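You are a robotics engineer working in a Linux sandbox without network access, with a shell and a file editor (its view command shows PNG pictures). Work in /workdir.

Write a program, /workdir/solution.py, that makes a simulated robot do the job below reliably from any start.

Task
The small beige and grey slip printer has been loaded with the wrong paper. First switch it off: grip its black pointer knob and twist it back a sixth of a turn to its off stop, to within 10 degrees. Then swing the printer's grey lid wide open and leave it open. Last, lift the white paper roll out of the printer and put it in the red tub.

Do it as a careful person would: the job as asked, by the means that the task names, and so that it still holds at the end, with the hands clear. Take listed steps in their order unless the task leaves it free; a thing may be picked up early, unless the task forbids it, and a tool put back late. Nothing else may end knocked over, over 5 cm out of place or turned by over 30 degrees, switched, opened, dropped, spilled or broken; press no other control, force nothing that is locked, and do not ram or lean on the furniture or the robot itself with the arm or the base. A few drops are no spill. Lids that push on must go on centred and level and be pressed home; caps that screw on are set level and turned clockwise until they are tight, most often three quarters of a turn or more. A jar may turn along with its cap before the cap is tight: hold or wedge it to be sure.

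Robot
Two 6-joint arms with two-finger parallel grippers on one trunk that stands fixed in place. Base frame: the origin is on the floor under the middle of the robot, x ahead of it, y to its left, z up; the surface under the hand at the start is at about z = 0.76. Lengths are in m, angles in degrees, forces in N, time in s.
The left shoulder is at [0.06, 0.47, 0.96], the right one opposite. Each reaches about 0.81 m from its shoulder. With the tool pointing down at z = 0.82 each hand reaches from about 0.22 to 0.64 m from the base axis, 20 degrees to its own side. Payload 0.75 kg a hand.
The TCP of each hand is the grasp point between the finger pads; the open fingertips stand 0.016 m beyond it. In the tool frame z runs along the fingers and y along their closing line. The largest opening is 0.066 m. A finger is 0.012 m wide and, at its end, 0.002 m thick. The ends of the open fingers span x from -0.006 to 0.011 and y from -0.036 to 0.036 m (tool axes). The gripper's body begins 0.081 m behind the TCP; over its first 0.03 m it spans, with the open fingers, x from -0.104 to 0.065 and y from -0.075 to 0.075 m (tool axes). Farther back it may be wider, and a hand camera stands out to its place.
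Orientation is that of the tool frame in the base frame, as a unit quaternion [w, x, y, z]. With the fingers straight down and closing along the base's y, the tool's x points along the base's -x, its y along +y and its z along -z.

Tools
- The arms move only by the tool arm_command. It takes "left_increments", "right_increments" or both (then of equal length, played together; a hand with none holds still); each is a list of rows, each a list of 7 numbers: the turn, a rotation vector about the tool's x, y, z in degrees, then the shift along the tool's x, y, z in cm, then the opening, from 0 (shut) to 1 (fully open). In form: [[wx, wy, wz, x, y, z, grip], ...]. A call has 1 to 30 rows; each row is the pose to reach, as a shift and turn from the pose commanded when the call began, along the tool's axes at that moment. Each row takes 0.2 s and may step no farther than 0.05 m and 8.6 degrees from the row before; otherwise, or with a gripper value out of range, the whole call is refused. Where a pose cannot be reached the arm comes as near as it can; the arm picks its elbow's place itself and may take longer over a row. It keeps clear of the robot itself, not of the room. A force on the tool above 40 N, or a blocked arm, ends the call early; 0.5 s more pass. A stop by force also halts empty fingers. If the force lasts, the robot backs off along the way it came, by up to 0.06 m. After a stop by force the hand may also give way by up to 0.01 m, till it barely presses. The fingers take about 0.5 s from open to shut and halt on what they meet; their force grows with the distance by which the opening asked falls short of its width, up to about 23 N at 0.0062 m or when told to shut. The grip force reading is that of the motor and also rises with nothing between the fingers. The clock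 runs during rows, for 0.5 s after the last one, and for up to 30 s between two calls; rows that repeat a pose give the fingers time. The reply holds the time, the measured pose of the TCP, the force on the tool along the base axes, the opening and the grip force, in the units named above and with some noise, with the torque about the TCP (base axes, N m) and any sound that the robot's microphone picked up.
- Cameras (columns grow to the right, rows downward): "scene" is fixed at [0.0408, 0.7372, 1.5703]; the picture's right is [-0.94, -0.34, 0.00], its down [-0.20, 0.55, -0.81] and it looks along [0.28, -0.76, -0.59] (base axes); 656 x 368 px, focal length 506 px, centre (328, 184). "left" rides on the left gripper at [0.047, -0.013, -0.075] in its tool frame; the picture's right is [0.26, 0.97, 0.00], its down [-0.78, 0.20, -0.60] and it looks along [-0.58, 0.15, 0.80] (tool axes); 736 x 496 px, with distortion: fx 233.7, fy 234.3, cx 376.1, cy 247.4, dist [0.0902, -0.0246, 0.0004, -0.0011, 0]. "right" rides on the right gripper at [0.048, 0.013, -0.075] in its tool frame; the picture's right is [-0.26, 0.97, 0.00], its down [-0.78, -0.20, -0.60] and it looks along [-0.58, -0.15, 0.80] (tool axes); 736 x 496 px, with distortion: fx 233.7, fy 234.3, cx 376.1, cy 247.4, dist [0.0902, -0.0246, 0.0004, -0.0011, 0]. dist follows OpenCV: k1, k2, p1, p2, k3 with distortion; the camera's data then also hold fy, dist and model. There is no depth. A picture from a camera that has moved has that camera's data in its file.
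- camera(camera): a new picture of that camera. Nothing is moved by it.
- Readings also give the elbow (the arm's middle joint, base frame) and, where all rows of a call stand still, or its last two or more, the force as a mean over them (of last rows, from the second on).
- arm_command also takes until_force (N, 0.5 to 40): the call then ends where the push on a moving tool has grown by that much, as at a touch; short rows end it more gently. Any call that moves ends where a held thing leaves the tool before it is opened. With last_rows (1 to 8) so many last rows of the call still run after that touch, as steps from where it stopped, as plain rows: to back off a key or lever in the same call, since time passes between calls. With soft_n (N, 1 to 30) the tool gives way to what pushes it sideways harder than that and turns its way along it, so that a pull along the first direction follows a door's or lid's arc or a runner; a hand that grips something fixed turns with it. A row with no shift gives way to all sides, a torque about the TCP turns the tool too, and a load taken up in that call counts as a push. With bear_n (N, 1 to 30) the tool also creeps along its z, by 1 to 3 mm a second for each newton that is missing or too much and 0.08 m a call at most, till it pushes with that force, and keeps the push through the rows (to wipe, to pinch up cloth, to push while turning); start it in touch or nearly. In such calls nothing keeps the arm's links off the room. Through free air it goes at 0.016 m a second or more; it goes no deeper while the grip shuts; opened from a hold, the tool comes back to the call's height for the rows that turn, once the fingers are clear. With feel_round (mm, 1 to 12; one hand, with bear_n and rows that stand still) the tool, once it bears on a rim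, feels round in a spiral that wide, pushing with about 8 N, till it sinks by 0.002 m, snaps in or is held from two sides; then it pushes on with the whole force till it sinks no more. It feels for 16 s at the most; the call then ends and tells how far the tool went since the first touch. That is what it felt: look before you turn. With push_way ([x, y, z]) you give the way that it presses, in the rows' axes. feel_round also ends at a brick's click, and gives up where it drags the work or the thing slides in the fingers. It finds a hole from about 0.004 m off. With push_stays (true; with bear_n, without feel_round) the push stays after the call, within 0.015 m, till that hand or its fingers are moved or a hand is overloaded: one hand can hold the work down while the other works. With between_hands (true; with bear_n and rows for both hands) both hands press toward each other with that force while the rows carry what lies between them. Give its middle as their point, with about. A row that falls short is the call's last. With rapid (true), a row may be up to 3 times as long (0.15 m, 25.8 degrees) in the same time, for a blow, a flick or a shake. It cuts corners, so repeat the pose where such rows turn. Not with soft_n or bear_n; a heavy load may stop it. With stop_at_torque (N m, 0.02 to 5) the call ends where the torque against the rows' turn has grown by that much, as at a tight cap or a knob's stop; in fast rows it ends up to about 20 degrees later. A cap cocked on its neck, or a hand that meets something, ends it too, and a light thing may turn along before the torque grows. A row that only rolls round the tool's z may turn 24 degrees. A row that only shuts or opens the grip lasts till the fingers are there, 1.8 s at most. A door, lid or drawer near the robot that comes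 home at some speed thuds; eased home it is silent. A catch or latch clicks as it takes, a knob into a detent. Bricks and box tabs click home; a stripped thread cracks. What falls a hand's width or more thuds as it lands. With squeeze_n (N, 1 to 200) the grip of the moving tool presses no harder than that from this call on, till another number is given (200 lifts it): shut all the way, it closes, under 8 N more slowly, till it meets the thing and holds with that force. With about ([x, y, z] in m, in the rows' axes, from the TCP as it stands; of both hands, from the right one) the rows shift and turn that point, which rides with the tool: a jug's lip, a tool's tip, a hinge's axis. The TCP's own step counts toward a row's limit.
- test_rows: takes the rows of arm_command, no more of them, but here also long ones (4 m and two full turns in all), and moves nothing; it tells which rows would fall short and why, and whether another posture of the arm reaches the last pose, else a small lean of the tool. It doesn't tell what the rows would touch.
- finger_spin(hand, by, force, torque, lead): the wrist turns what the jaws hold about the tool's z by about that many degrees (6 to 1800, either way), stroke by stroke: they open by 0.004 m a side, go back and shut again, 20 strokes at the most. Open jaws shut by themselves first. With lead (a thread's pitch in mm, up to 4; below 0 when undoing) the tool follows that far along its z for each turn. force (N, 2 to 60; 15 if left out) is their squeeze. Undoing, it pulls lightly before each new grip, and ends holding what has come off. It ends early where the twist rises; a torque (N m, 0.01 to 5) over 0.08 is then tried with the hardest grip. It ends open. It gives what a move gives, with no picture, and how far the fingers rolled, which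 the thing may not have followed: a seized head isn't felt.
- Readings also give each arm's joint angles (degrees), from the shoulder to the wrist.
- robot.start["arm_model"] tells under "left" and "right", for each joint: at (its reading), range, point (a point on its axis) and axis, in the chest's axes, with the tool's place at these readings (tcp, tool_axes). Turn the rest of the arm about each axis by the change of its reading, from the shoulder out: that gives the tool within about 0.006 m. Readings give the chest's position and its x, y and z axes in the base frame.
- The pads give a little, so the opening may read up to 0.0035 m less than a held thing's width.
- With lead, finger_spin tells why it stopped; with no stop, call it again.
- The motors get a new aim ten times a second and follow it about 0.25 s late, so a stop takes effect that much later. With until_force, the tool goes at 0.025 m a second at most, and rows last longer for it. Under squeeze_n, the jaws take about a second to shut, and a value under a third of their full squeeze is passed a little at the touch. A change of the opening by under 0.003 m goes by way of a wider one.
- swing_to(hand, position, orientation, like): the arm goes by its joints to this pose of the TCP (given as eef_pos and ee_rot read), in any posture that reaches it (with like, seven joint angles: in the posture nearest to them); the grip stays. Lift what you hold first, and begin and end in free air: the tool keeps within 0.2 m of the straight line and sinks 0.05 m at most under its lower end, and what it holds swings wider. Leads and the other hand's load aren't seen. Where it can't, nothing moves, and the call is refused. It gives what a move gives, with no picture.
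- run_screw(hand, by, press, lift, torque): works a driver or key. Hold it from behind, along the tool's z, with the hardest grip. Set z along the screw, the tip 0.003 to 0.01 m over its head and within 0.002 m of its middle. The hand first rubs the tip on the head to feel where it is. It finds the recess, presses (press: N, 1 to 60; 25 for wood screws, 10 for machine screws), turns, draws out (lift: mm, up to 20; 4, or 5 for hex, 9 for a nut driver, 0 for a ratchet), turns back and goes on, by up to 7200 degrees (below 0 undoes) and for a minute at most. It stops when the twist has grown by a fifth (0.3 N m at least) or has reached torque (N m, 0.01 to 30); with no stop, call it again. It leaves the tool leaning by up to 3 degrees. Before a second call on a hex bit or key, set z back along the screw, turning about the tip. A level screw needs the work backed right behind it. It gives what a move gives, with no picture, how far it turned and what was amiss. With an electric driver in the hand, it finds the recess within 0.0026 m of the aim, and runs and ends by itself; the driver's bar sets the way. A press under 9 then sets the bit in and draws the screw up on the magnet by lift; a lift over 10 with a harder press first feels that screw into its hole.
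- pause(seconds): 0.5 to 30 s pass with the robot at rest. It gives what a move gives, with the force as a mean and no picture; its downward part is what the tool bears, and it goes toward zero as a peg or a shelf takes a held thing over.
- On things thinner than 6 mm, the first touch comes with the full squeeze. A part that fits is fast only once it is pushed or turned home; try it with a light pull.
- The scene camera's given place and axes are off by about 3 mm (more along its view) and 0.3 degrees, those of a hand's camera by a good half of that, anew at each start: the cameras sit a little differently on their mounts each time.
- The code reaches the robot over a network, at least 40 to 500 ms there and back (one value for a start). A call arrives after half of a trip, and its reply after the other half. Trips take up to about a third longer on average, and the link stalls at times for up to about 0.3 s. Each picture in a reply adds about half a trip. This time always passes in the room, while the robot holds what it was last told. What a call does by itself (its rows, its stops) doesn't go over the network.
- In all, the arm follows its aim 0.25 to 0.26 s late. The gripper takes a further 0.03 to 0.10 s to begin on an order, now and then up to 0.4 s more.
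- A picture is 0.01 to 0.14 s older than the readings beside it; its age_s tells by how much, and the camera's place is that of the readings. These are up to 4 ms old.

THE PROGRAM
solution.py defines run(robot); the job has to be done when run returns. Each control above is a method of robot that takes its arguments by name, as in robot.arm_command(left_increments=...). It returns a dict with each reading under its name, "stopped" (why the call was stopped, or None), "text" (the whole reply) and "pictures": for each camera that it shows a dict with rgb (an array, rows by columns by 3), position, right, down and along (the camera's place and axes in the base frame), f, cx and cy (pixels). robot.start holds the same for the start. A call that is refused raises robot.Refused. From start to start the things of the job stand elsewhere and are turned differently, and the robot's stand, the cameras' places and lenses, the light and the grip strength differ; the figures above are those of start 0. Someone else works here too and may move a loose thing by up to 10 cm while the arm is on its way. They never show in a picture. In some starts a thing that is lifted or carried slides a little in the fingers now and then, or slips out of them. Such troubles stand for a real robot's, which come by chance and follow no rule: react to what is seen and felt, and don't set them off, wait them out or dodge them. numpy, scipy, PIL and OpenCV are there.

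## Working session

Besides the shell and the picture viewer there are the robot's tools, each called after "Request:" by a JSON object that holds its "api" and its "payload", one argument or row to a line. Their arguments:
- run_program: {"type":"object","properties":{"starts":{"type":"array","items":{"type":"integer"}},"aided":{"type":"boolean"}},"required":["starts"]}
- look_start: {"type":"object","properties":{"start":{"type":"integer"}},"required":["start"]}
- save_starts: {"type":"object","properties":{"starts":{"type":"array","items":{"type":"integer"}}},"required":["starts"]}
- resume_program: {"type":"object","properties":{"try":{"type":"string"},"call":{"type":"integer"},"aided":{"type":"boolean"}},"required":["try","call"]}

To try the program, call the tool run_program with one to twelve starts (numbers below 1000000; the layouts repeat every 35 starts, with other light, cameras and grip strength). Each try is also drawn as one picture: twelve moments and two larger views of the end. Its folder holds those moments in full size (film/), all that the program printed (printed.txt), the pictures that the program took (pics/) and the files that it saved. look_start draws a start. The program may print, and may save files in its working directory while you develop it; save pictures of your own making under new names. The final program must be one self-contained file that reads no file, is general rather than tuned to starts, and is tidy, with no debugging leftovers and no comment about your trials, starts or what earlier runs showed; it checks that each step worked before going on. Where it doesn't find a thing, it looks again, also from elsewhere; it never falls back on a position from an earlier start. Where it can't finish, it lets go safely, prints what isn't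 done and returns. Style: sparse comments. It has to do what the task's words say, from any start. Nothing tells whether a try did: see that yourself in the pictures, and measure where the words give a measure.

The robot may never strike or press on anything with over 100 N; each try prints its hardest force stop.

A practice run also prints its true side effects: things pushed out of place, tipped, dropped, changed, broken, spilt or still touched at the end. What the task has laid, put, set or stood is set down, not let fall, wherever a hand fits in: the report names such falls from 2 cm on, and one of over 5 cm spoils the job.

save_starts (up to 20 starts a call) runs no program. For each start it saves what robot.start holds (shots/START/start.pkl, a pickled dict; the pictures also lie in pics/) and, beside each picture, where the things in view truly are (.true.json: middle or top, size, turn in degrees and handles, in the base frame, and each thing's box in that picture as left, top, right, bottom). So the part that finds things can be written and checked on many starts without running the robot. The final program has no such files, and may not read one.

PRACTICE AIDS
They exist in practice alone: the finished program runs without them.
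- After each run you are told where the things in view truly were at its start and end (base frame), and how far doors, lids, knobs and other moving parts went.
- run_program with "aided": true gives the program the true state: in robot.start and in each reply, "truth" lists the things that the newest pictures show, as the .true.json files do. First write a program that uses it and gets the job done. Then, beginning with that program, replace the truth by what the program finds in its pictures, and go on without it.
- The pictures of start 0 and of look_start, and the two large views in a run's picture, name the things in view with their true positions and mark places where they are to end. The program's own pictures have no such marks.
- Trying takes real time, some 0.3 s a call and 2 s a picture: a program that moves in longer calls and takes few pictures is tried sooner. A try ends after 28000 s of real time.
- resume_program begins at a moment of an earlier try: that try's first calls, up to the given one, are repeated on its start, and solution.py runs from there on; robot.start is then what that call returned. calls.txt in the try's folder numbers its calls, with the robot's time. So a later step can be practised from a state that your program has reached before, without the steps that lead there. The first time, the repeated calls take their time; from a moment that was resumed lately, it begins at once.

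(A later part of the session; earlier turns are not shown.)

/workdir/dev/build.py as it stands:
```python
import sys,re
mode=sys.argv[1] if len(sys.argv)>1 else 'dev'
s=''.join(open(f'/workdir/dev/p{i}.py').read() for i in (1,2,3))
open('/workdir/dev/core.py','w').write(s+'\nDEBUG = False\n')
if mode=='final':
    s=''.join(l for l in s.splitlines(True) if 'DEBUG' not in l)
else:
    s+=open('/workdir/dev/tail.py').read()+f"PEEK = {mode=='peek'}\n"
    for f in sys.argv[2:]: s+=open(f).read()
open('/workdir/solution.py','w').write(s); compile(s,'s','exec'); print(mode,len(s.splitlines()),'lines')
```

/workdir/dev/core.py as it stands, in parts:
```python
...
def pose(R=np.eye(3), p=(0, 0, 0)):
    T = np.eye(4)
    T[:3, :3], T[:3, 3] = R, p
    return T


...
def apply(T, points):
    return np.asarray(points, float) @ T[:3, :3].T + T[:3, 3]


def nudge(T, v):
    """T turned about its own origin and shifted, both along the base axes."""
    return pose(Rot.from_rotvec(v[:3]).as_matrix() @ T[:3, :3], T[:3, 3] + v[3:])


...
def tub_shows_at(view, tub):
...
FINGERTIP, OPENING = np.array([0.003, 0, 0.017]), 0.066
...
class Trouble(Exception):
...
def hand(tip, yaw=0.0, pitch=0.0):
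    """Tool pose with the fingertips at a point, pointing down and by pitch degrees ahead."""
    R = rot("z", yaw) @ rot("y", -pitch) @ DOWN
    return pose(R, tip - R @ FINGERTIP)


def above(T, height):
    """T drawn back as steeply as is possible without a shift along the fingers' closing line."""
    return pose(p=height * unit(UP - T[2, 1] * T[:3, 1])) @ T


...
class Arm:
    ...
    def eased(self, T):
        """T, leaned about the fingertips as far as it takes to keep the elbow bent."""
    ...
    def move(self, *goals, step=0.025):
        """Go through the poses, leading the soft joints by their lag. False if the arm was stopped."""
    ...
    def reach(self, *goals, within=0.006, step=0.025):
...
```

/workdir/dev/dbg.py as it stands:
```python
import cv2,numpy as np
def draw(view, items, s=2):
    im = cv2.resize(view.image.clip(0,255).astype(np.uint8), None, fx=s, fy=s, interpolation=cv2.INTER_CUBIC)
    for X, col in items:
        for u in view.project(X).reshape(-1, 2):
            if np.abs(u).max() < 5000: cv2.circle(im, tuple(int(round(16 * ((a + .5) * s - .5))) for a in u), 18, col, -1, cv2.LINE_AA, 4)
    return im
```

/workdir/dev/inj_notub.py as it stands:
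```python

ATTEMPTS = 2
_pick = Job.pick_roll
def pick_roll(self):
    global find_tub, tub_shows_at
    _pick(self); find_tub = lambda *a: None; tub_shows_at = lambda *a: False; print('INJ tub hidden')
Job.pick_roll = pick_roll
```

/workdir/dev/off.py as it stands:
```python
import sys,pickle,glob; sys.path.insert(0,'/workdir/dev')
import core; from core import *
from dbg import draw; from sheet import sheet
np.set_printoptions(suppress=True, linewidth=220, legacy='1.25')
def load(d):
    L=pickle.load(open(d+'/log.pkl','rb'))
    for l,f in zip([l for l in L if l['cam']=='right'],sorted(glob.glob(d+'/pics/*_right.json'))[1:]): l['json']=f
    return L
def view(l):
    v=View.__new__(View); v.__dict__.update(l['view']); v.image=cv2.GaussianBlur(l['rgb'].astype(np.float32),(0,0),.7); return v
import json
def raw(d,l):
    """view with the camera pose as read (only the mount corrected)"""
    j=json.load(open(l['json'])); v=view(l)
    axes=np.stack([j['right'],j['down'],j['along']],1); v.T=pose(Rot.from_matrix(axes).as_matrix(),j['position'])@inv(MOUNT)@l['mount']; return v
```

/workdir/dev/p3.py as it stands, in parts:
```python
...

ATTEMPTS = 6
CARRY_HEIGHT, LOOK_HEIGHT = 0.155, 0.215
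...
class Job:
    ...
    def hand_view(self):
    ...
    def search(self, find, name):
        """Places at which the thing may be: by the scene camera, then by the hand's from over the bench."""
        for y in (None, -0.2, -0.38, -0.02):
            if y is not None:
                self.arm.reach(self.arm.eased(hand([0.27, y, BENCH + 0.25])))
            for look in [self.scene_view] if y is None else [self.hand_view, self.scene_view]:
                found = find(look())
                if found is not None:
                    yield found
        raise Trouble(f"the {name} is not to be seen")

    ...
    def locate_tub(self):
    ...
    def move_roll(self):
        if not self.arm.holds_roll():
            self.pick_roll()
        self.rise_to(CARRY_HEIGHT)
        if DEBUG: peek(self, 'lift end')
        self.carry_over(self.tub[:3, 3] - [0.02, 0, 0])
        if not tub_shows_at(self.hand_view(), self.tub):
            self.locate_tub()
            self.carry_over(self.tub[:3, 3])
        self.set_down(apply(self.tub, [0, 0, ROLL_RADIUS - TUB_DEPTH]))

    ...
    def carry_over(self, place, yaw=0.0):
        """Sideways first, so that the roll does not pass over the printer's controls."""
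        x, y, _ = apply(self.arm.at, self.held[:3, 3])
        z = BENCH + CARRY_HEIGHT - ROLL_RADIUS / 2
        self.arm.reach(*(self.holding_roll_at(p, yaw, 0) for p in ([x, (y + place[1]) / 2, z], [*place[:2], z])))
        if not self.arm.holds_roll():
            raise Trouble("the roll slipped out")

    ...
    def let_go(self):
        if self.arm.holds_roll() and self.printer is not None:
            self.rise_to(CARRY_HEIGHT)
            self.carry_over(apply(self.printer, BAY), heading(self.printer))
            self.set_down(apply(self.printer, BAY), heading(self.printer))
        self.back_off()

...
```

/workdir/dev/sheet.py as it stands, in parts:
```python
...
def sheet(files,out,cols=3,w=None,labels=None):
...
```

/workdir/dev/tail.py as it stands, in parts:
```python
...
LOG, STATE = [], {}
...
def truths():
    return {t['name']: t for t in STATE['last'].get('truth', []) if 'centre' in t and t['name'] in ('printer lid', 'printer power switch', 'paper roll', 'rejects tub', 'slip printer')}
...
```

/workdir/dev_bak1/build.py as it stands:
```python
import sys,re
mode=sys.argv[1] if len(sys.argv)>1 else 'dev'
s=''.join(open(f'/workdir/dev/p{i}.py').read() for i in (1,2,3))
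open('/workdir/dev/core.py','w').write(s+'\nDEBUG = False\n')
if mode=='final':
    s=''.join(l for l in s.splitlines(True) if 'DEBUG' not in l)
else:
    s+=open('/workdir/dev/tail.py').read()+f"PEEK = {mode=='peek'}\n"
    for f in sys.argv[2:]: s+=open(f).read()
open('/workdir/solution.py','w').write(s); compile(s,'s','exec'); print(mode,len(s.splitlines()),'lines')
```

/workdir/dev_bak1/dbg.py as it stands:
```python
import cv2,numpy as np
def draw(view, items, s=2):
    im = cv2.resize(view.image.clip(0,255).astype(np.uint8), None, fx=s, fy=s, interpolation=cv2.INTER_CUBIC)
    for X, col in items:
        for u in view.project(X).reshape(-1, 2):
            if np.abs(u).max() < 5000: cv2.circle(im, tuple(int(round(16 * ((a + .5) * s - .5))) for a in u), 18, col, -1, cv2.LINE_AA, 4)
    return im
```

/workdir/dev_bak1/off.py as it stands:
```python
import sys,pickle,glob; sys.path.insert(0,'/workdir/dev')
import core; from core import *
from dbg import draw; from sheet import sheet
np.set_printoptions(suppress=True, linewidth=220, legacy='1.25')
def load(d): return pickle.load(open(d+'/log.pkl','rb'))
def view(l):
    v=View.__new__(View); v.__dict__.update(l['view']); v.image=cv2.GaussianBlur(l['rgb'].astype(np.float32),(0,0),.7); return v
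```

Request:
{"api": "run_program", "payload": {
  "starts": [82],
  "aided": true
}}

```text
start 82: the program ran to its end; ended at 116 s after 89 calls; force stops 0; side effects: paper roll was dropped, not set down; paper roll was let fall 5 cm into its place; picture: runs/031_start82/film.png
truly, at the start (base frame, m): printer power switch middle [0.4, -0.02, 0.851], turned to 60.0 degrees (shut 0.0, open 60.0); printer lid middle [0.496, -0.05, 0.845], turned to -0.0 degrees (shut 0.0, open 100.0); paper roll middle [0.48, -0.05, 0.806], turned -90.0 degrees; rejects tub top [0.397, -0.207, 0.763], turned 103.0 degrees; print key middle [0.4, -0.08, 0.844], slid to -0.0 (shut 0.0, open 0.002); rejects tub middle [0.397, -0.207, 0.785], turned 103.0 degrees; slip printer middle [0.423, -0.05, 0.803], turned -90.0 degrees; slip printer plug middle [0.593, 0.135, 0.845], turned -90.0 degrees; barcode reader plug middle [0.593, 0.235, 0.845], turned -90.0 degrees; slip printer cord middle [0.559, 0.08, 0.772]; dust flap middle [0.535, -0.518, 0.955], turned to 89.3 degrees (shut 0.0, open 150.0); battery carton middle [0.427, -0.572, 0.954], turned -90.0 degrees; dust flap middle [0.546, -0.52, 0.935], turned to 77.0 degrees (shut 0.0, open 150.0)
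truly, at the end (base frame, m): printer power switch middle [0.4, -0.02, 0.851], turned to 0.0 degrees (shut 0.0, open 60.0); printer lid middle [0.572, -0.05, 0.86], turned to 100.0 degrees (shut 0.0, open 100.0); paper roll middle [0.477, -0.052, 0.806], turned -90.0 degrees; rejects tub top [0.397, -0.207, 0.763], turned 103.0 degrees; print key middle [0.4, -0.08, 0.844], slid to -0.0 (shut 0.0, open 0.002); slip printer middle [0.423, -0.05, 0.803], turned -90.0 degrees; rejects tub middle [0.397, -0.207, 0.785], turned 103.0 degrees; slip printer plug middle [0.593, 0.135, 0.845], turned -90.0 degrees; slip printer cord middle [0.559, 0.08, 0.772]; barcode reader plug middle [0.593, 0.235, 0.845], turned -90.0 degrees
truly, parts that move: printer power switch turns from 0 (shut) to 60 (open) degrees: 60 at the start, -0 to 60 on the way, 0 at the end; printer lid turns from 0 (shut) to 100 (open) degrees: -0 at the start, -0 to 100 on the way, 100 at the end; print key slides from 0 (shut) to 2 (open) mm: -0 at the start, -0 to -0 on the way, -0 at the end; dust flap turns from 0 (shut) to 150 (open) degrees: 89.3 at the start, 89.3 to 89.3 on the way, 89.3 at the end; dust flap turns from 0 (shut) to 150 (open) degrees: 77 at the start, 77 to 77 on the way, 77 at the end; dust flap turns from 0 (shut) to 150 (open) degrees: 83.3 at the start, 83.3 to 83.3 on the way, 83.3 at the end; dust flap turns from 0 (shut) to 150 (open) degrees: 81 at the start, 81 to 81 on the way, 81 at the end; carton lid turns from 0 (shut) to 175 (open) degrees: 81.9 at the start, 81.9 to 81.9 on the way, 81.9 at the end
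INJ tub hidden; Trouble: what the fingers held slipped out; Trouble: the tub is not to be seen; Trouble: the tub is not to be seen; Not done: put the roll in the tub; see that the lid has stayed open
```

```bash
cd /workdir; for d in 011_start6 020_start70 030_start78 031_start82 020_start71 020_start72 030_start79; do echo == $d; grep -B1 -A2 "PEEK roll grip" runs/$d/trace.txt | cut -c1-150 | grep -v "^--\|lift end"; done; grep -h "left the tool" runs/011_start6/trace.txt | cut -c1-100
```

```text
== 011_start6
    mv 60 t 82.0 rows 1 at [ 0.43  -0.057  0.842] err [-0.1 -0.   0.5 -1.4  0.   1.2] F [-12.8, -18.8, 1.8] elb 72.7 gap 0.066 0.1
PEEK roll grip gap 0.0577
  PIC 17 right call 63 {'itch': 0.0, ' lid': 100.0, 'roll': [0.43, -0.05, 0.806], 'nter': [0.372, -0.05, 0.803], ' tub': [0.285, -0.344, 0.785]}
  REG 10 0.65 54 [-0.2 -0.1  0.2 -0.6  1.4  0.9] tip [ 81.5  -0.2 -17.8]
    mv 93 t 122.4 rows 1 at [ 0.364 -0.177  0.827] err [-0.6 -0.2 -0.4  0.5 -0.9 -0.6] F [-1.4, -1.6, 4.7] elb 99.5 gap 0.0656 0.1
PEEK roll grip gap 0.0576
  PIC 27 right call 96 {'itch': 0.0, ' lid': 100.0, 'roll': [0.356, -0.169, 0.794], 'nter': [0.372, -0.05, 0.803], ' tub': [0.285, -0.344, 0.785]}
  REG 10 0.12 12 [-0.  -0.2  0.3 -0.1  0.1  0.1] tip [   6.9 -119.1  -32.1]
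    mv 126 t 163.0 rows 1 at [ 0.366 -0.183  0.826] err [-0.3  0.2 -0.1 -1.4 -1.6 -1.9] F [-10.3, -10.3, 2.2] elb 100.0 gap 0.0659 0.0
PEEK roll grip gap 0.0576
  PIC 36 right call 129 {'itch': 0.0, ' lid': 100.0, 'roll': [0.361, -0.175, 0.794], 'nter': [0.372, -0.05, 0.803], ' tub': [0.285, -0.344, 0.785]}
  REG 10 0.22 12 [ 0.  -0.5  0.5 -0.4 -0.  -0.1] tip [   9.  -124.2  -33.3]
== 020_start70
    mv 50 t 73.0 rows 1 at [ 0.434 -0.149  0.841] err [-0.2 -0.   0.1  0.1  0.  -0.1] F [-3.4, -3.5, 4.1] elb 98.4 gap 0.0655 0.0
PEEK roll grip gap 0.0578 call 52
 stop 53 ['stopped in row 9 (right hand): the held thing left the tool; the commanded pose is now the measured one'] [2.2, 2.3, 4.7] 0.0
    mv 53 t 77.7 rows 8 at [ 0.436 -0.148  0.924] err [ 0.5 -0.5 -0.4  1.5  0.9 -7.9] F [2.2, 2.3, 4.7] elb 92.9 gap 0.0 23.8
    mv 72 t 105.1 rows 1 at [ 0.434 -0.151  0.843] err [ 0.4 -0.2 -0.2  0.3  0.2  1.4] F [1.5, 3.8, 5.7] elb 99.0 gap 0.0662 0.0
PEEK roll grip gap 0.0576 call 74
    mv 75 t 109.9 rows 8 at [ 0.435 -0.153  0.924] err [-0.6  0.6 -0.1  0.4 -1.5 -7.9] F [0.2, -0.8, -10.9] elb 93.2 gap 0.0576 30.4
== 030_start78
    mv 107 t 145.7 rows 1 at [ 0.424 -0.097  0.841] err [-0.1  0.2 -0.2  0.1 -0.1 -0.4] F [-1.2, -0.2, 8.9] elb 86.6 gap 0.066 0.1
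PEEK roll grip gap 0.0578 call 109
INJ tub 73 64 17
 stop 110 ['stopped in row 9 (right hand): the held thing left the tool; the commanded pose is now the measured one'] [-1.8, -3.6, -1.8] 0.0
    mv 136 t 184.7 rows 1 at [ 0.423 -0.092  0.842] err [ 0.   0.1 -0.1 -0.8 -0.2  0.7] F [-10.6, -11.8, 4.5] elb 85.2 gap 0.0657 0.1
PEEK roll grip gap 0.0574 call 138
    mv 139 t 189.4 rows 8 at [ 0.423 -0.093  0.927] err [-0.6  0.3 -0.1 -0.2 -1.  -5. ] F [-1.4, -2.4, -10.9] elb 78.4 gap 0.0574 21.3
== 031_start82
    mv 55 t 75.7 rows 1 at [ 0.476 -0.046  0.842] err [ 0.2 -0.5 -0.2  1.5  1.5  1.9] F [1.8, 3.3, 5.1] elb 64.3 gap 0.0657 0.1
PEEK roll grip gap 0.0579 call 57
INJ tub hidden
 stop 58 ['stopped in row 9 (right hand): the held thing left the tool; the commanded pose is now the measured one'] [-8.2, -9.9, -2.4] 0.0
== 020_start71
    mv 51 t 72.8 rows 1 at [ 0.427 -0.103  0.841] err [-0.2  0.  -0.2  0.2 -0.8 -0.3] F [2.6, 4.9, 5.5] elb 85.1 gap 0.0657 0.0
PEEK roll grip gap 0.0579 call 53
    mv 54 t 77.3 rows 8 at [ 0.426 -0.104  0.924] err [-0.6  0.8  0.  -1.4 -0.5 -7.7] F [-2.0, -1.8, -11.6] elb 78.5 gap 0.0579 33.2
== 020_start72
    mv 51 t 86.8 rows 1 at [ 0.431 -0.052  0.84 ] err [-0.3  0.2  0.1 -1.2 -0.9 -1.5] F [-12.4, -15.2, 1.3] elb 74.1 gap 0.0654 0.0
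PEEK roll grip gap 0.0579 call 53
    mv 54 t 92.2 rows 8 at [ 0.43  -0.053  0.924] err [-0.9  0.9 -0.1 -0.7 -1.5 -8.2] F [1.6, 2.4, -9.1] elb 67.8 gap 0.0579 31.3
== 030_start79
    mv 103 t 162.1 rows 1 at [ 0.428 -0.106  0.84 ] err [-0.2  0.3 -0.1 -0.9 -0.4 -1.1] F [-7.7, -7.5, 3.6] elb 86.0 gap 0.066 0.0
PEEK roll grip gap 0.0578 call 105
INJ tub 4 72 -7
    mv 106 t 167.2 rows 8 at [ 0.429 -0.105  0.926] err [ 0.   0.5 -0.1  0.3  0.9 -6. ] F [-0.4, 0.0, -10.2] elb 79.0 gap 0.0578 33.2
 stop 66 ['stopped in row 12 (right hand): the held thing left the tool; the commanded pose is now t
 stop 97 ['stopped in row 10 (right hand): the held thing left the tool; the commanded pose is now t
```

```bash
cd /workdir; cat > dev/x_hold.py <<'EOF'

def _run(robot):
    job = Job(robot); arm = job.arm; arm.grip = 0.0; job.held = pose(p=[0,0,.03])
    def where(tag):
        job.hand_view(); LOG[-1]['tag'] = tag; r = truths().get('paper roll'); R = STATE.get('reading', {})
        print('W', tag, R.get('time_s'), arm.gap, R.get('right_finger_force'), R.get('right_force'), r and (r['centre'], (1000 * (np.array(r['centre']) - apply(arm.at, FINGERTIP))).round(), r.get('tilt'), r.get('yaw')), truths().get('slip printer', {}).get('centre'))
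    where('grip')
    T = arm.at
    for h in np.arange(0.01, 0.095, 0.01):
        arm.move(above(T, h), step=0.012); where(f'{h:.2f}')
        if arm.gap < 0.03: break
EOF
python dev/build.py dev dev/x_hold.py dev/x_model.py
```

```text
dev 1034 lines
```

Request:
{"api": "resume_program", "payload": {
  "try": "031_start82",
  "call": 57,
  "aided": true
}}

```text
start 82: the program ran to its end; ended at 88 s after 13 calls; force stops 0; side effects: paper roll was let fall 5 cm into its place; picture: runs/032_start82/film.png
truly, at the start (base frame, m): printer power switch middle [0.4, -0.02, 0.851], turned to 60.0 degrees (shut 0.0, open 60.0); printer lid middle [0.496, -0.05, 0.845], turned to -0.0 degrees (shut 0.0, open 100.0); paper roll middle [0.48, -0.05, 0.806], turned -90.0 degrees; rejects tub top [0.397, -0.207, 0.763], turned 103.0 degrees; print key middle [0.4, -0.08, 0.844], slid to -0.0 (shut 0.0, open 0.002); rejects tub middle [0.397, -0.207, 0.785], turned 103.0 degrees; slip printer middle [0.423, -0.05, 0.803], turned -90.0 degrees; slip printer plug middle [0.593, 0.135, 0.845], turned -90.0 degrees; barcode reader plug middle [0.593, 0.235, 0.845], turned -90.0 degrees; slip printer cord middle [0.559, 0.08, 0.772]; dust flap middle [0.535, -0.518, 0.955], turned to 89.3 degrees (shut 0.0, open 150.0); battery carton middle [0.427, -0.572, 0.954], turned -90.0 degrees; dust flap middle [0.546, -0.52, 0.935], turned to 77.0 degrees (shut 0.0, open 150.0)
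truly, at the end (base frame, m): printer power switch middle [0.4, -0.02, 0.851], turned to 0.0 degrees (shut 0.0, open 60.0); printer lid middle [0.572, -0.05, 0.86], turned to 100.0 degrees (shut 0.0, open 100.0); paper roll middle [0.48, -0.043, 0.806], turned -90.0 degrees; rejects tub top [0.397, -0.207, 0.763], turned 103.0 degrees; print key middle [0.4, -0.08, 0.844], slid to -0.0 (shut 0.0, open 0.002); slip printer middle [0.423, -0.05, 0.803], turned -90.0 degrees; slip printer cord middle [0.559, 0.08, 0.772]; rejects tub middle [0.397, -0.207, 0.785], turned 103.0 degrees; slip printer plug middle [0.593, 0.135, 0.845], turned -90.0 degrees; barcode reader plug middle [0.593, 0.235, 0.845], turned -90.0 degrees; barcode reader cord middle [0.554, 0.316, 0.773]
truly, parts that move: printer power switch turns from 0 (shut) to 60 (open) degrees: 60 at the start, -0 to 60 on the way, 0 at the end; printer lid turns from 0 (shut) to 100 (open) degrees: -0 at the start, -0 to 100 on the way, 100 at the end; print key slides from 0 (shut) to 2 (open) mm: -0 at the start, -0 to -0 on the way, -0 at the end; dust flap turns from 0 (shut) to 150 (open) degrees: 89.3 at the start, 89.3 to 89.3 on the way, 89.3 at the end; dust flap turns from 0 (shut) to 150 (open) degrees: 77 at the start, 77 to 77 on the way, 77 at the end; dust flap turns from 0 (shut) to 150 (open) degrees: 83.3 at the start, 83.3 to 83.3 on the way, 83.3 at the end
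```

```bash
cd /workdir; grep "^W\|stop\|STOP\|HEARD" runs/032_start82/trace.txt | cut -c1-200
```

```text
W grip None 0.0579 None None ([0.48, -0.05, 0.806], array([ -3.,  -5., -15.]), 9, -90.0) [0.423, -0.05, 0.803]
W 0.01 79.4 0.0579 32.7 [0.4, 0.2, -5.9] ([0.478, -0.051, 0.806], array([ -3.,  -5., -16.]), 8, -90.0) [0.423, -0.05, 0.803]
W 0.02 80.9 0.0579 32.6 [-1.1, -1.2, -11.6] ([0.477, -0.053, 0.811], array([ -4.,  -5., -16.]), 8, -90.0) [0.423, -0.05, 0.803]
W 0.03 82.7 0.0579 33.0 [-0.8, -1.5, -11.2] ([0.48, -0.05, 0.834], array([ -3.,  -5., -16.]), 9, -90.0) [0.423, -0.05, 0.803]
W 0.04 84.1 0.0579 33.1 [-0.5, -0.5, -11.1] ([0.48, -0.05, 0.843], array([ -3.,  -5., -16.]), 9, -90.0) [0.423, -0.05, 0.803]
W 0.05 85.7 0.0579 33.4 [1.1, -0.5, -10.8] ([0.48, -0.05, 0.855], array([ -3.,  -5., -16.]), 9, -90.0) [0.423, -0.05, 0.803]
 stop 12 ['stopped in row 2 (right hand): the held thing left the tool; the commanded pose is now the measured one'] [-5.9, -7.5, -2.5] 0.0
W 0.06 87.8 0.0 25.4 [-5.9, -7.5, -2.5] ([0.48, -0.043, 0.806], array([ -3.,   1., -79.]), 9, -90.0) [0.423, -0.05, 0.803]
```

```bash
cd /workdir; python dev/build.py dev dev/inj_notub.py
```

```text
dev 1024 lines
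```

Request:
{"api": "run_program", "payload": {
  "starts": [83],
  "aided": true
}}

```text
start 83: the program ran to its end; ended at 106 s after 87 calls; force stops 0; side effects: none; picture: runs/033_start83/film.png
truly, at the start (base frame, m): printer power switch middle [0.35, -0.12, 0.851], turned to 60.0 degrees (shut 0.0, open 60.0); printer lid middle [0.446, -0.15, 0.845], turned to -0.0 degrees (shut 0.0, open 100.0); paper roll middle [0.43, -0.15, 0.806], turned -90.0 degrees; rejects tub top [0.322, -0.321, 0.763], turned 151.0 degrees; print key middle [0.35, -0.18, 0.844], slid to -0.0 (shut 0.0, open 0.002); rejects tub middle [0.322, -0.321, 0.785], turned 151.0 degrees; battery carton middle [0.377, -0.672, 0.954], turned -90.0 degrees; battery carton middle [0.39, -0.675, 0.934], turned -88.0 degrees; carton lid middle [0.486, -0.671, 0.946], turned to 81.9 degrees (shut 0.0, open 175.0); tuck tongue middle [0.501, -0.671, 0.95], turned to 75.4 degrees (shut -20.0, open 90.0); battery carton middle [0.385, -0.691, 0.913], turned -90.0 degrees; battery carton middle [0.388, -0.679, 0.893], turned -97.0 degrees; slip printer middle [0.373, -0.15, 0.803], turned -90.0 degrees; battery carton middle [0.392, -0.675, 0.872], turned -101.0 degrees; battery carton middle [0.387, -0.67, 0.852], turned -105.0 degrees; battery carton middle [0.414, -0.663, 0.831], turned -106.0 degrees
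truly, at the end (base frame, m): printer power switch middle [0.348, -0.122, 0.851], turned to 0.0 degrees (shut 0.0, open 60.0); printer lid middle [0.52, -0.149, 0.86], turned to 100.0 degrees (shut 0.0, open 100.0); paper roll middle [0.426, -0.151, 0.806], turned -89.0 degrees; rejects tub top [0.322, -0.321, 0.763], turned 151.0 degrees; print key middle [0.35, -0.182, 0.844], slid to -0.0 (shut 0.0, open 0.002); slip printer middle [0.371, -0.152, 0.803], turned -89.0 degrees; slip printer plug middle [0.543, 0.035, 0.845], turned -90.0 degrees; slip printer cord middle [0.508, -0.019, 0.772]; barcode reader plug middle [0.543, 0.135, 0.845], turned -90.0 degrees; rejects tub middle [0.322, -0.321, 0.785], turned 151.0 degrees; barcode reader cord middle [0.504, 0.216, 0.773]
truly, parts that move: printer power switch turns from 0 (shut) to 60 (open) degrees: 60 at the start, -0 to 60 on the way, 0 at the end; printer lid turns from 0 (shut) to 100 (open) degrees: -0 at the start, -0 to 100 on the way, 100 at the end; print key slides from 0 (shut) to 2 (open) mm: -0 at the start, -0 to -0 on the way, -0 at the end; carton lid turns from 0 (shut) to 175 (open) degrees: 81.9 at the start, 81.9 to 81.9 on the way, 81.9 at the end; tuck tongue turns from -20 (shut) to 90 (open) degrees: 75.4 at the start, 75.4 to 75.4 on the way, 75.4 at the end; dust flap turns from 0 (shut) to 150 (open) degrees: 77 at the start, 77 to 77 on the way, 77 at the end; dust flap turns from 0 (shut) to 150 (open) degrees: 81 at the start, 81 to 81 on the way, 81 at the end; dust flap turns from 0 (shut) to 150 (open) degrees: 83.3 at the start, 83.3 to 83.3 on the way, 83.3 at the end
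INJ tub hidden; Trouble: what the fingers held slipped out; Trouble: the tub is not to be seen; Trouble: the tub is not to be seen; Not done: put the roll in the tub; see that the lid has stayed open
```

```bash
cd /workdir; grep -B3 -A6 "PEEK roll grip" runs/033_start83/trace.txt | cut -c1-170
```

```text
    mv 50 t 67.0 rows 1 at [ 0.421 -0.147  0.845] err [-0.3  0.2  0.3 -0.8 -0.2 -0.5] F [-7.7, -8.7, 3.0] elb 97.3 gap 0.066 0.1
    mv 51 t 68.0 rows 1 at [ 0.422 -0.146  0.843] err [ 0.   0.  -0.1 -0.2  0.4  0.4] F [-3.6, -3.8, 3.7] elb 97.3 gap 0.066 0.0
    mv 52 t 69.0 rows 1 at [ 0.423 -0.145  0.841] err [ 0.2 -0.2 -0.2  0.9  1.2  1.7] F [-0.5, 0.5, 7.3] elb 97.3 gap 0.0658 0.1
PEEK roll grip gap 0.0577 call 54
INJ tub hidden
 stop 55 ['stopped in row 9 (right hand): the held thing left the tool; the commanded pose is now the measured one'] [4.1, 4.1, 6.0] 0.0001
    mv 55 t 73.5 rows 8 at [ 0.424 -0.145  0.926] err [ 0.4 -0.1  0.4  0.5  0.5 -6.2] F [4.1, 4.1, 6.0] elb 92.0 gap 0.0001 24.5
Trouble: what the fingers held slipped out
    mv 57 t 77.0 rows 6 at [ 0.42  -0.148  0.978] err [ -1.4   1.4  -0.   -3.5  -2.2 -14.3] F [-2.4, -0.5, -9.2] elb 85.5 gap 0.02 0.1
    mv 58 t 78.2 rows 2 at [ 0.424 -0.146  0.991] err [-0.1  0.1 -0.  -0.1 -0.1 -1. ] F [-2.2, 0.0, -8.4] elb 84.5 gap 0.02 0.0
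```

```bash
cd /workdir; cp runs/012_start48/solution.py solution.py; grep -n -A5 "def rise_to" solution.py; grep -c "left the tool" runs/01[012]_*/trace.txt | grep -v ":0"; ls -d runs/0{0,1}* | wc -l; ls -d runs/00* | tr '\n' ' '
```

```text
576:    def rise_to(self, height):
577-        way = BENCH + height - apply(self.arm.at, FINGERTIP)[2]
578-        if way > 0:
579-            self.arm.reach(self.arm.eased(above(self.arm.at, way)), step=0.012)
580-
581-    def park_left_arm(self):
runs/010_start6/trace.txt:1
runs/011_start6/trace.txt:2
55
runs/004_start4 runs/005_start4 runs/006_start0 runs/006_start12 runs/006_start16 runs/006_start2 runs/006_start22 runs/006_start29 runs/007_start4 runs/008_start4 runs/009_start0 runs/009_start1 runs/009_start12 runs/009_start14 runs/009_start19 runs/009_start26 runs/009_start29 runs/009_start3 
```

Request:
{"api": "run_program", "payload": {
  "starts": [83],
  "aided": true
}}

```text
start 83: the program ran to its end; ended at 94 s after 70 calls; force stops 0; side effects: none; picture: runs/034_start83/film.png
truly, at the start (base frame, m): printer power switch middle [0.35, -0.12, 0.851], turned to 60.0 degrees (shut 0.0, open 60.0); printer lid middle [0.446, -0.15, 0.845], turned to -0.0 degrees (shut 0.0, open 100.0); paper roll middle [0.43, -0.15, 0.806], turned -90.0 degrees; rejects tub top [0.322, -0.321, 0.763], turned 151.0 degrees; print key middle [0.35, -0.18, 0.844], slid to -0.0 (shut 0.0, open 0.002); rejects tub middle [0.322, -0.321, 0.785], turned 151.0 degrees; battery carton middle [0.377, -0.672, 0.954], turned -90.0 degrees; battery carton middle [0.39, -0.675, 0.934], turned -88.0 degrees; carton lid middle [0.486, -0.671, 0.946], turned to 81.9 degrees (shut 0.0, open 175.0); tuck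 tongue middle [0.501, -0.671, 0.95], turned to 75.4 degrees (shut -20.0, open 90.0); battery carton middle [0.385, -0.691, 0.913], turned -90.0 degrees; battery carton middle [0.388, -0.679, 0.893], turned -97.0 degrees; slip printer middle [0.373, -0.15, 0.803], turned -90.0 degrees; battery carton middle [0.392, -0.675, 0.872], turned -101.0 degrees; battery carton middle [0.387, -0.67, 0.852], turned -105.0 degrees; battery carton middle [0.414, -0.663, 0.831], turned -106.0 degrees
truly, at the end (base frame, m): printer power switch middle [0.349, -0.122, 0.851], turned to 0.0 degrees (shut 0.0, open 60.0); printer lid middle [0.521, -0.149, 0.86], turned to 100.0 degrees (shut 0.0, open 100.0); paper roll middle [0.327, -0.317, 0.797], turned -88.0 degrees; rejects tub top [0.322, -0.321, 0.763], turned 151.0 degrees; print key middle [0.35, -0.182, 0.844], slid to -0.0 (shut 0.0, open 0.002); slip printer middle [0.372, -0.151, 0.803], turned -89.0 degrees; rejects tub middle [0.322, -0.321, 0.785], turned 151.0 degrees; slip printer cord middle [0.508, -0.019, 0.772]; slip printer plug middle [0.543, 0.035, 0.845], turned -90.0 degrees; barcode reader plug middle [0.543, 0.135, 0.845], turned -90.0 degrees; barcode reader cord middle [0.504, 0.216, 0.773]
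truly, parts that move: printer power switch turns from 0 (shut) to 60 (open) degrees: 60 at the start, -0 to 60 on the way, 0 at the end; printer lid turns from 0 (shut) to 100 (open) degrees: -0 at the start, -0 to 100 on the way, 100 at the end; print key slides from 0 (shut) to 2 (open) mm: -0 at the start, -0 to -0 on the way, -0 at the end; carton lid turns from 0 (shut) to 175 (open) degrees: 81.9 at the start, 81.9 to 81.9 on the way, 81.9 at the end; tuck tongue turns from -20 (shut) to 90 (open) degrees: 75.4 at the start, 75.4 to 75.4 on the way, 75.4 at the end; dust flap turns from 0 (shut) to 150 (open) degrees: 77 at the start, 77 to 77 on the way, 77 at the end; dust flap turns from 0 (shut) to 150 (open) degrees: 81 at the start, 81 to 81 on the way, 81 at the end; dust flap turns from 0 (shut) to 150 (open) degrees: 89.7 at the start, 79.2 to 89.7 on the way, 79.2 at the end
Done.
```

```bash
cd /workdir; sed -i 's/^ATTEMPTS = 6/ATTEMPTS = 8/' dev/p3.py; cat > dev/inj_notub.py <<'EOF'

ATTEMPTS = 3
_carry = Job.carry_over
def carry_over(self, *a):
    global find_tub, tub_shows_at
    _carry(self, *a); find_tub = lambda *a: None; tub_shows_at = lambda *a: False; print('INJ tub hidden')
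Job.carry_over = carry_over
EOF
grep -B3 -A3 "PEEK roll grip" runs/034_start83/trace.txt | cut -c1-170; python dev/build.py dev dev/inj_notub.py
```

```text
    mv 48 t 64.6 rows 1 at [ 0.422 -0.147  0.846] err [-0.   0.2 -0.7 -0.1 -1.1 -0.2] F [-9.8, -8.9, 3.3] elb 98.1 gap 0.0659 0.0
    mv 49 t 65.6 rows 1 at [ 0.423 -0.145  0.844] err [-0.   0.   0.1  0.5  0.3  0.3] F [-4.3, -5.3, 3.7] elb 98.0 gap 0.0659 0.1
    mv 50 t 66.6 rows 1 at [ 0.423 -0.144  0.843] err [ 0.4 -0.3  0.2  1.2  1.9  2.2] F [4.3, 3.2, 6.3] elb 98.1 gap 0.0659 0.1
PEEK roll grip gap 0.0577 call 52
    mv 53 t 71.0 rows 8 at [ 0.421 -0.145  0.924] err [-0.6  0.6  0.6 -2.5 -1.1 -8. ] F [-1.5, -1.4, -12.0] elb 92.7 gap 0.0577 32.6
PEEK lift end gap 0.0577 call 53
    mv 54 t 73.4 rows 8 at [ 0.328 -0.312  0.933] err [-0.  -0.6 -0.   0.6  0.1  1.9] F [9.0, 5.3, -5.2] elb 119.8 gap 0.0577 32.9
dev 1024 lines
```

Request:
{"api": "run_program", "payload": {
  "starts": [83],
  "aided": true
}}

```text
start 83: the program ran to its end; ended at 123 s after 103 calls; force stops 0; side effects: paper roll was dropped, not set down; paper roll was let fall 19 cm into its place; picture: runs/035_start83/film.png
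truly, at the start (base frame, m): printer power switch middle [0.35, -0.12, 0.851], turned to 60.0 degrees (shut 0.0, open 60.0); printer lid middle [0.446, -0.15, 0.845], turned to -0.0 degrees (shut 0.0, open 100.0); paper roll middle [0.43, -0.15, 0.806], turned -90.0 degrees; rejects tub top [0.322, -0.321, 0.763], turned 151.0 degrees; print key middle [0.35, -0.18, 0.844], slid to -0.0 (shut 0.0, open 0.002); rejects tub middle [0.322, -0.321, 0.785], turned 151.0 degrees; battery carton middle [0.377, -0.672, 0.954], turned -90.0 degrees; battery carton middle [0.39, -0.675, 0.934], turned -88.0 degrees; carton lid middle [0.486, -0.671, 0.946], turned to 81.9 degrees (shut 0.0, open 175.0); tuck tongue middle [0.501, -0.671, 0.95], turned to 75.4 degrees (shut -20.0, open 90.0); battery carton middle [0.385, -0.691, 0.913], turned -90.0 degrees; battery carton middle [0.388, -0.679, 0.893], turned -97.0 degrees; slip printer middle [0.373, -0.15, 0.803], turned -90.0 degrees; battery carton middle [0.392, -0.675, 0.872], turned -101.0 degrees; battery carton middle [0.387, -0.67, 0.852], turned -105.0 degrees; battery carton middle [0.414, -0.663, 0.831], turned -106.0 degrees
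truly, at the end (base frame, m): printer power switch middle [0.35, -0.12, 0.851], turned to 0.0 degrees (shut 0.0, open 60.0); printer lid middle [0.521, -0.15, 0.86], turned to 100.0 degrees (shut 0.0, open 100.0); paper roll middle [0.275, 0.007, 0.789], turned -133.0 degrees; rejects tub top [0.322, -0.321, 0.763], turned 151.0 degrees; print key middle [0.35, -0.18, 0.844], slid to -0.0 (shut 0.0, open 0.002); slip printer middle [0.372, -0.15, 0.803], turned -90.0 degrees; slip printer plug middle [0.543, 0.035, 0.845], turned -90.0 degrees; slip printer cord middle [0.509, -0.02, 0.772]; barcode reader plug middle [0.543, 0.135, 0.845], turned -90.0 degrees; rejects tub middle [0.322, -0.321, 0.785], turned 151.0 degrees; barcode reader cord middle [0.504, 0.216, 0.773]
truly, parts that move: printer power switch turns from 0 (shut) to 60 (open) degrees: 60 at the start, -0 to 60 on the way, 0 at the end; printer lid turns from 0 (shut) to 100 (open) degrees: -0 at the start, -0 to 100 on the way, 100 at the end; print key slides from 0 (shut) to 2 (open) mm: -0 at the start, -0 to -0 on the way, -0 at the end; carton lid turns from 0 (shut) to 175 (open) degrees: 81.9 at the start, 81.9 to 81.9 on the way, 81.9 at the end; tuck tongue turns from -20 (shut) to 90 (open) degrees: 75.4 at the start, 75.4 to 75.4 on the way, 75.4 at the end; dust flap turns from 0 (shut) to 150 (open) degrees: 77 at the start, 77 to 77 on the way, 77 at the end; dust flap turns from 0 (shut) to 150 (open) degrees: 81 at the start, 81 to 81 on the way, 81 at the end; dust flap turns from 0 (shut) to 150 (open) degrees: 89.3 at the start, 89.3 to 89.3 on the way, 89.3 at the end
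INJ tub hidden; Trouble: the tub is not to be seen; Trouble: the tub is not to be seen; Trouble: what the fingers held slipped out; Trouble: the tub is not to be seen; Not done: put the roll in the tub; see that the lid has stayed open
```

```bash
cd /workdir/dev; cat > t15.py <<'EOF'
from off import *
import io,contextlib
core.DEBUG=True
def sc(v,T):
    b=io.StringIO()
    with contextlib.redirect_stdout(b): tub_shows_at(v,T)
    return float(b.getvalue().split()[1])
ims=[]
for d in sorted(glob.glob('/workdir/runs/020*')):
    L=pickle.load(open(d+'/log.pkl','rb')); T=open(d+'/trace.txt').read().split('\n')
    k=[int(T[i-1].split()[1]) for i,l in enumerate(T) if l.startswith('SHOWS')][0]
    l=L[k]; v=view(l); im=l['rgb'].copy(); im[v.free==0]//=2; ims.append(im)
    print(d[-7:],sc(v,l['tub']),[ (r,np.round(np.percentile([sc(v,nudge(l['tub'],np.r_[0,0,0,r/1000*np.cos(a),r/1000*np.sin(a),0])) for a in np.arange(8)*np.pi/4],[0,50,100]),2).tolist()) for r in (10,20,30,50)])
sheet(ims,'/workdir/pics/s1.png',3,500)
EOF
python t15.py
```

```text
start46 0.86 [(10, [0.5, 0.6, 0.76]), (20, [0.12, 0.44, 0.62]), (30, [0.02, 0.35, 0.6]), (50, [0.0, 0.21, 0.56])]
start55 0.66 [(10, [0.37, 0.44, 0.67]), (20, [0.03, 0.28, 0.6]), (30, [0.0, 0.21, 0.45]), (50, [0.0, 0.14, 0.38])]
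start60 0.85 [(10, [0.38, 0.67, 0.77]), (20, [0.01, 0.48, 0.67]), (30, [0.0, 0.34, 0.64]), (50, [0.0, 0.22, 0.63])]
start70 0.88 [(10, [0.5, 0.6, 0.68]), (20, [0.21, 0.4, 0.55]), (30, [0.05, 0.26, 0.47]), (50, [0.0, 0.15, 0.4])]
start71 0.86 [(10, [0.42, 0.52, 0.65]), (20, [0.11, 0.33, 0.44]), (30, [0.0, 0.22, 0.32]), (50, [0.0, 0.13, 0.23])]
start72 0.87 [(10, [0.34, 0.61, 0.76]), (20, [0.01, 0.4, 0.59]), (30, [0.0, 0.3, 0.47]), (50, [0.0, 0.18, 0.44])]
```

View /workdir/pics/s1.png

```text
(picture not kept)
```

```bash
cd /workdir; cat > dev/ed.py <<'EOF'
def sub(p,*pairs):
    p='/workdir/dev/'+p; s=open(p).read()
    for a,b in pairs:
        assert s.count(a)==1,(s.count(a),a)
        s=s.replace(a,b)
    open(p,'w').write(s)
EOF
cd dev; python - <<'EOF'
from ed import sub
sub('p3.py',
('''        self.carry_over(self.tub[:3, 3] - [0.02, 0, 0])
        if not tub_shows_at(self.hand_view(), self.tub):
            self.locate_tub()
            self.carry_over(self.tub[:3, 3])
''','''        self.carry_over(self.tub[:3, 3] + [-0.02, 0.07, 0])
        if not tub_shows_at(self.hand_view(), self.tub):
            self.locate_tub()
        self.carry_over(self.tub[:3, 3])
'''),
('''            if y is not None:
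                self.arm.reach(self.arm.eased(hand([0.27''','''            if y is not None:
                self.let_go()
                self.arm.reach(self.arm.eased(hand([0.27'''),
('raise Trouble("the roll slipped out")','raise Trouble("the roll is no longer in the hand")'))
EOF
cd ..; grep -n "ATTEMPTS =" dev/p3.py; python dev/build.py dev dev/inj_notub.py
```

```text
5:ATTEMPTS = 8
dev 1025 lines
```

Request:
{"api": "run_program", "payload": {
  "starts": [84],
  "aided": true
}}

```text
start 84: the program ran to its end; ended at 217 s after 146 calls; force stops 0; side effects: none; picture: runs/036_start84/film.png
truly, at the start (base frame, m): printer power switch middle [0.4, -0.02, 0.851], turned to 60.0 degrees (shut 0.0, open 60.0); printer lid middle [0.496, -0.05, 0.845], turned to -0.0 degrees (shut 0.0, open 100.0); paper roll middle [0.48, -0.05, 0.806], turned -90.0 degrees; rejects tub top [0.347, -0.383, 0.763], turned -2.0 degrees; print key middle [0.4, -0.08, 0.844], slid to -0.0 (shut 0.0, open 0.002); slip printer middle [0.422, -0.05, 0.803], turned -90.0 degrees; slip printer plug middle [0.593, 0.135, 0.845], turned -90.0 degrees; rejects tub middle [0.347, -0.383, 0.785], turned -2.0 degrees; slip printer cord middle [0.559, 0.08, 0.772]; barcode reader plug middle [0.593, 0.235, 0.845], turned -90.0 degrees; battery carton middle [0.427, -0.572, 0.954], turned -90.0 degrees; battery carton middle [0.44, -0.575, 0.934], turned -88.0 degrees
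truly, at the end (base frame, m): printer power switch middle [0.4, -0.02, 0.851], turned to 0.0 degrees (shut 0.0, open 60.0); printer lid middle [0.571, -0.051, 0.86], turned to 100.0 degrees (shut 0.0, open 100.0); paper roll middle [0.478, -0.05, 0.806], turned -89.0 degrees; rejects tub top [0.347, -0.383, 0.763], turned -2.0 degrees; print key middle [0.4, -0.08, 0.844], slid to -0.0 (shut 0.0, open 0.002); slip printer middle [0.422, -0.05, 0.803], turned -90.0 degrees; slip printer plug middle [0.593, 0.135, 0.845], turned -90.0 degrees; slip printer cord middle [0.559, 0.08, 0.772]; rejects tub middle [0.347, -0.383, 0.785], turned -2.0 degrees; barcode reader plug middle [0.593, 0.235, 0.845], turned -90.0 degrees
truly, parts that move: printer power switch turns from 0 (shut) to 60 (open) degrees: 60 at the start, -0 to 60 on the way, 0 at the end; printer lid turns from 0 (shut) to 100 (open) degrees: -0 at the start, -0 to 100 on the way, 100 at the end; print key slides from 0 (shut) to 2 (open) mm: -0 at the start, -0 to -0 on the way, -0 at the end; dust flap turns from 0 (shut) to 150 (open) degrees: 83.3 at the start, 83.3 to 83.3 on the way, 83.3 at the end; carton lid turns from 0 (shut) to 175 (open) degrees: 84.3 at the start, 84.3 to 84.4 on the way, 84.4 at the end; dust flap turns from 0 (shut) to 150 (open) degrees: 79.2 at the start, 79.2 to 79.2 on the way, 79.2 at the end; tuck tongue turns from -20 (shut) to 90 (open) degrees: 78.8 at the start, 75.4 to 78.8 on the way, 75.4 at the end; dust flap turns from 0 (shut) to 150 (open) degrees: 89.3 at the start, 89.3 to 89.3 on the way, 89.3 at the end
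INJ tub hidden; INJ tub hidden; Trouble: the tub is not to be seen; Trouble: the tub is not to be seen; Trouble: the tub is not to be seen; Trouble: the tub is not to be seen; Not done: put the roll in the tub; see that the lid has stayed open
```

```bash
cd /workdir; python dev/build.py dev; rm -rf dev_bak2; mkdir dev_bak2; cp dev/*.py dev_bak2/
```

```text
dev 1018 lines
```

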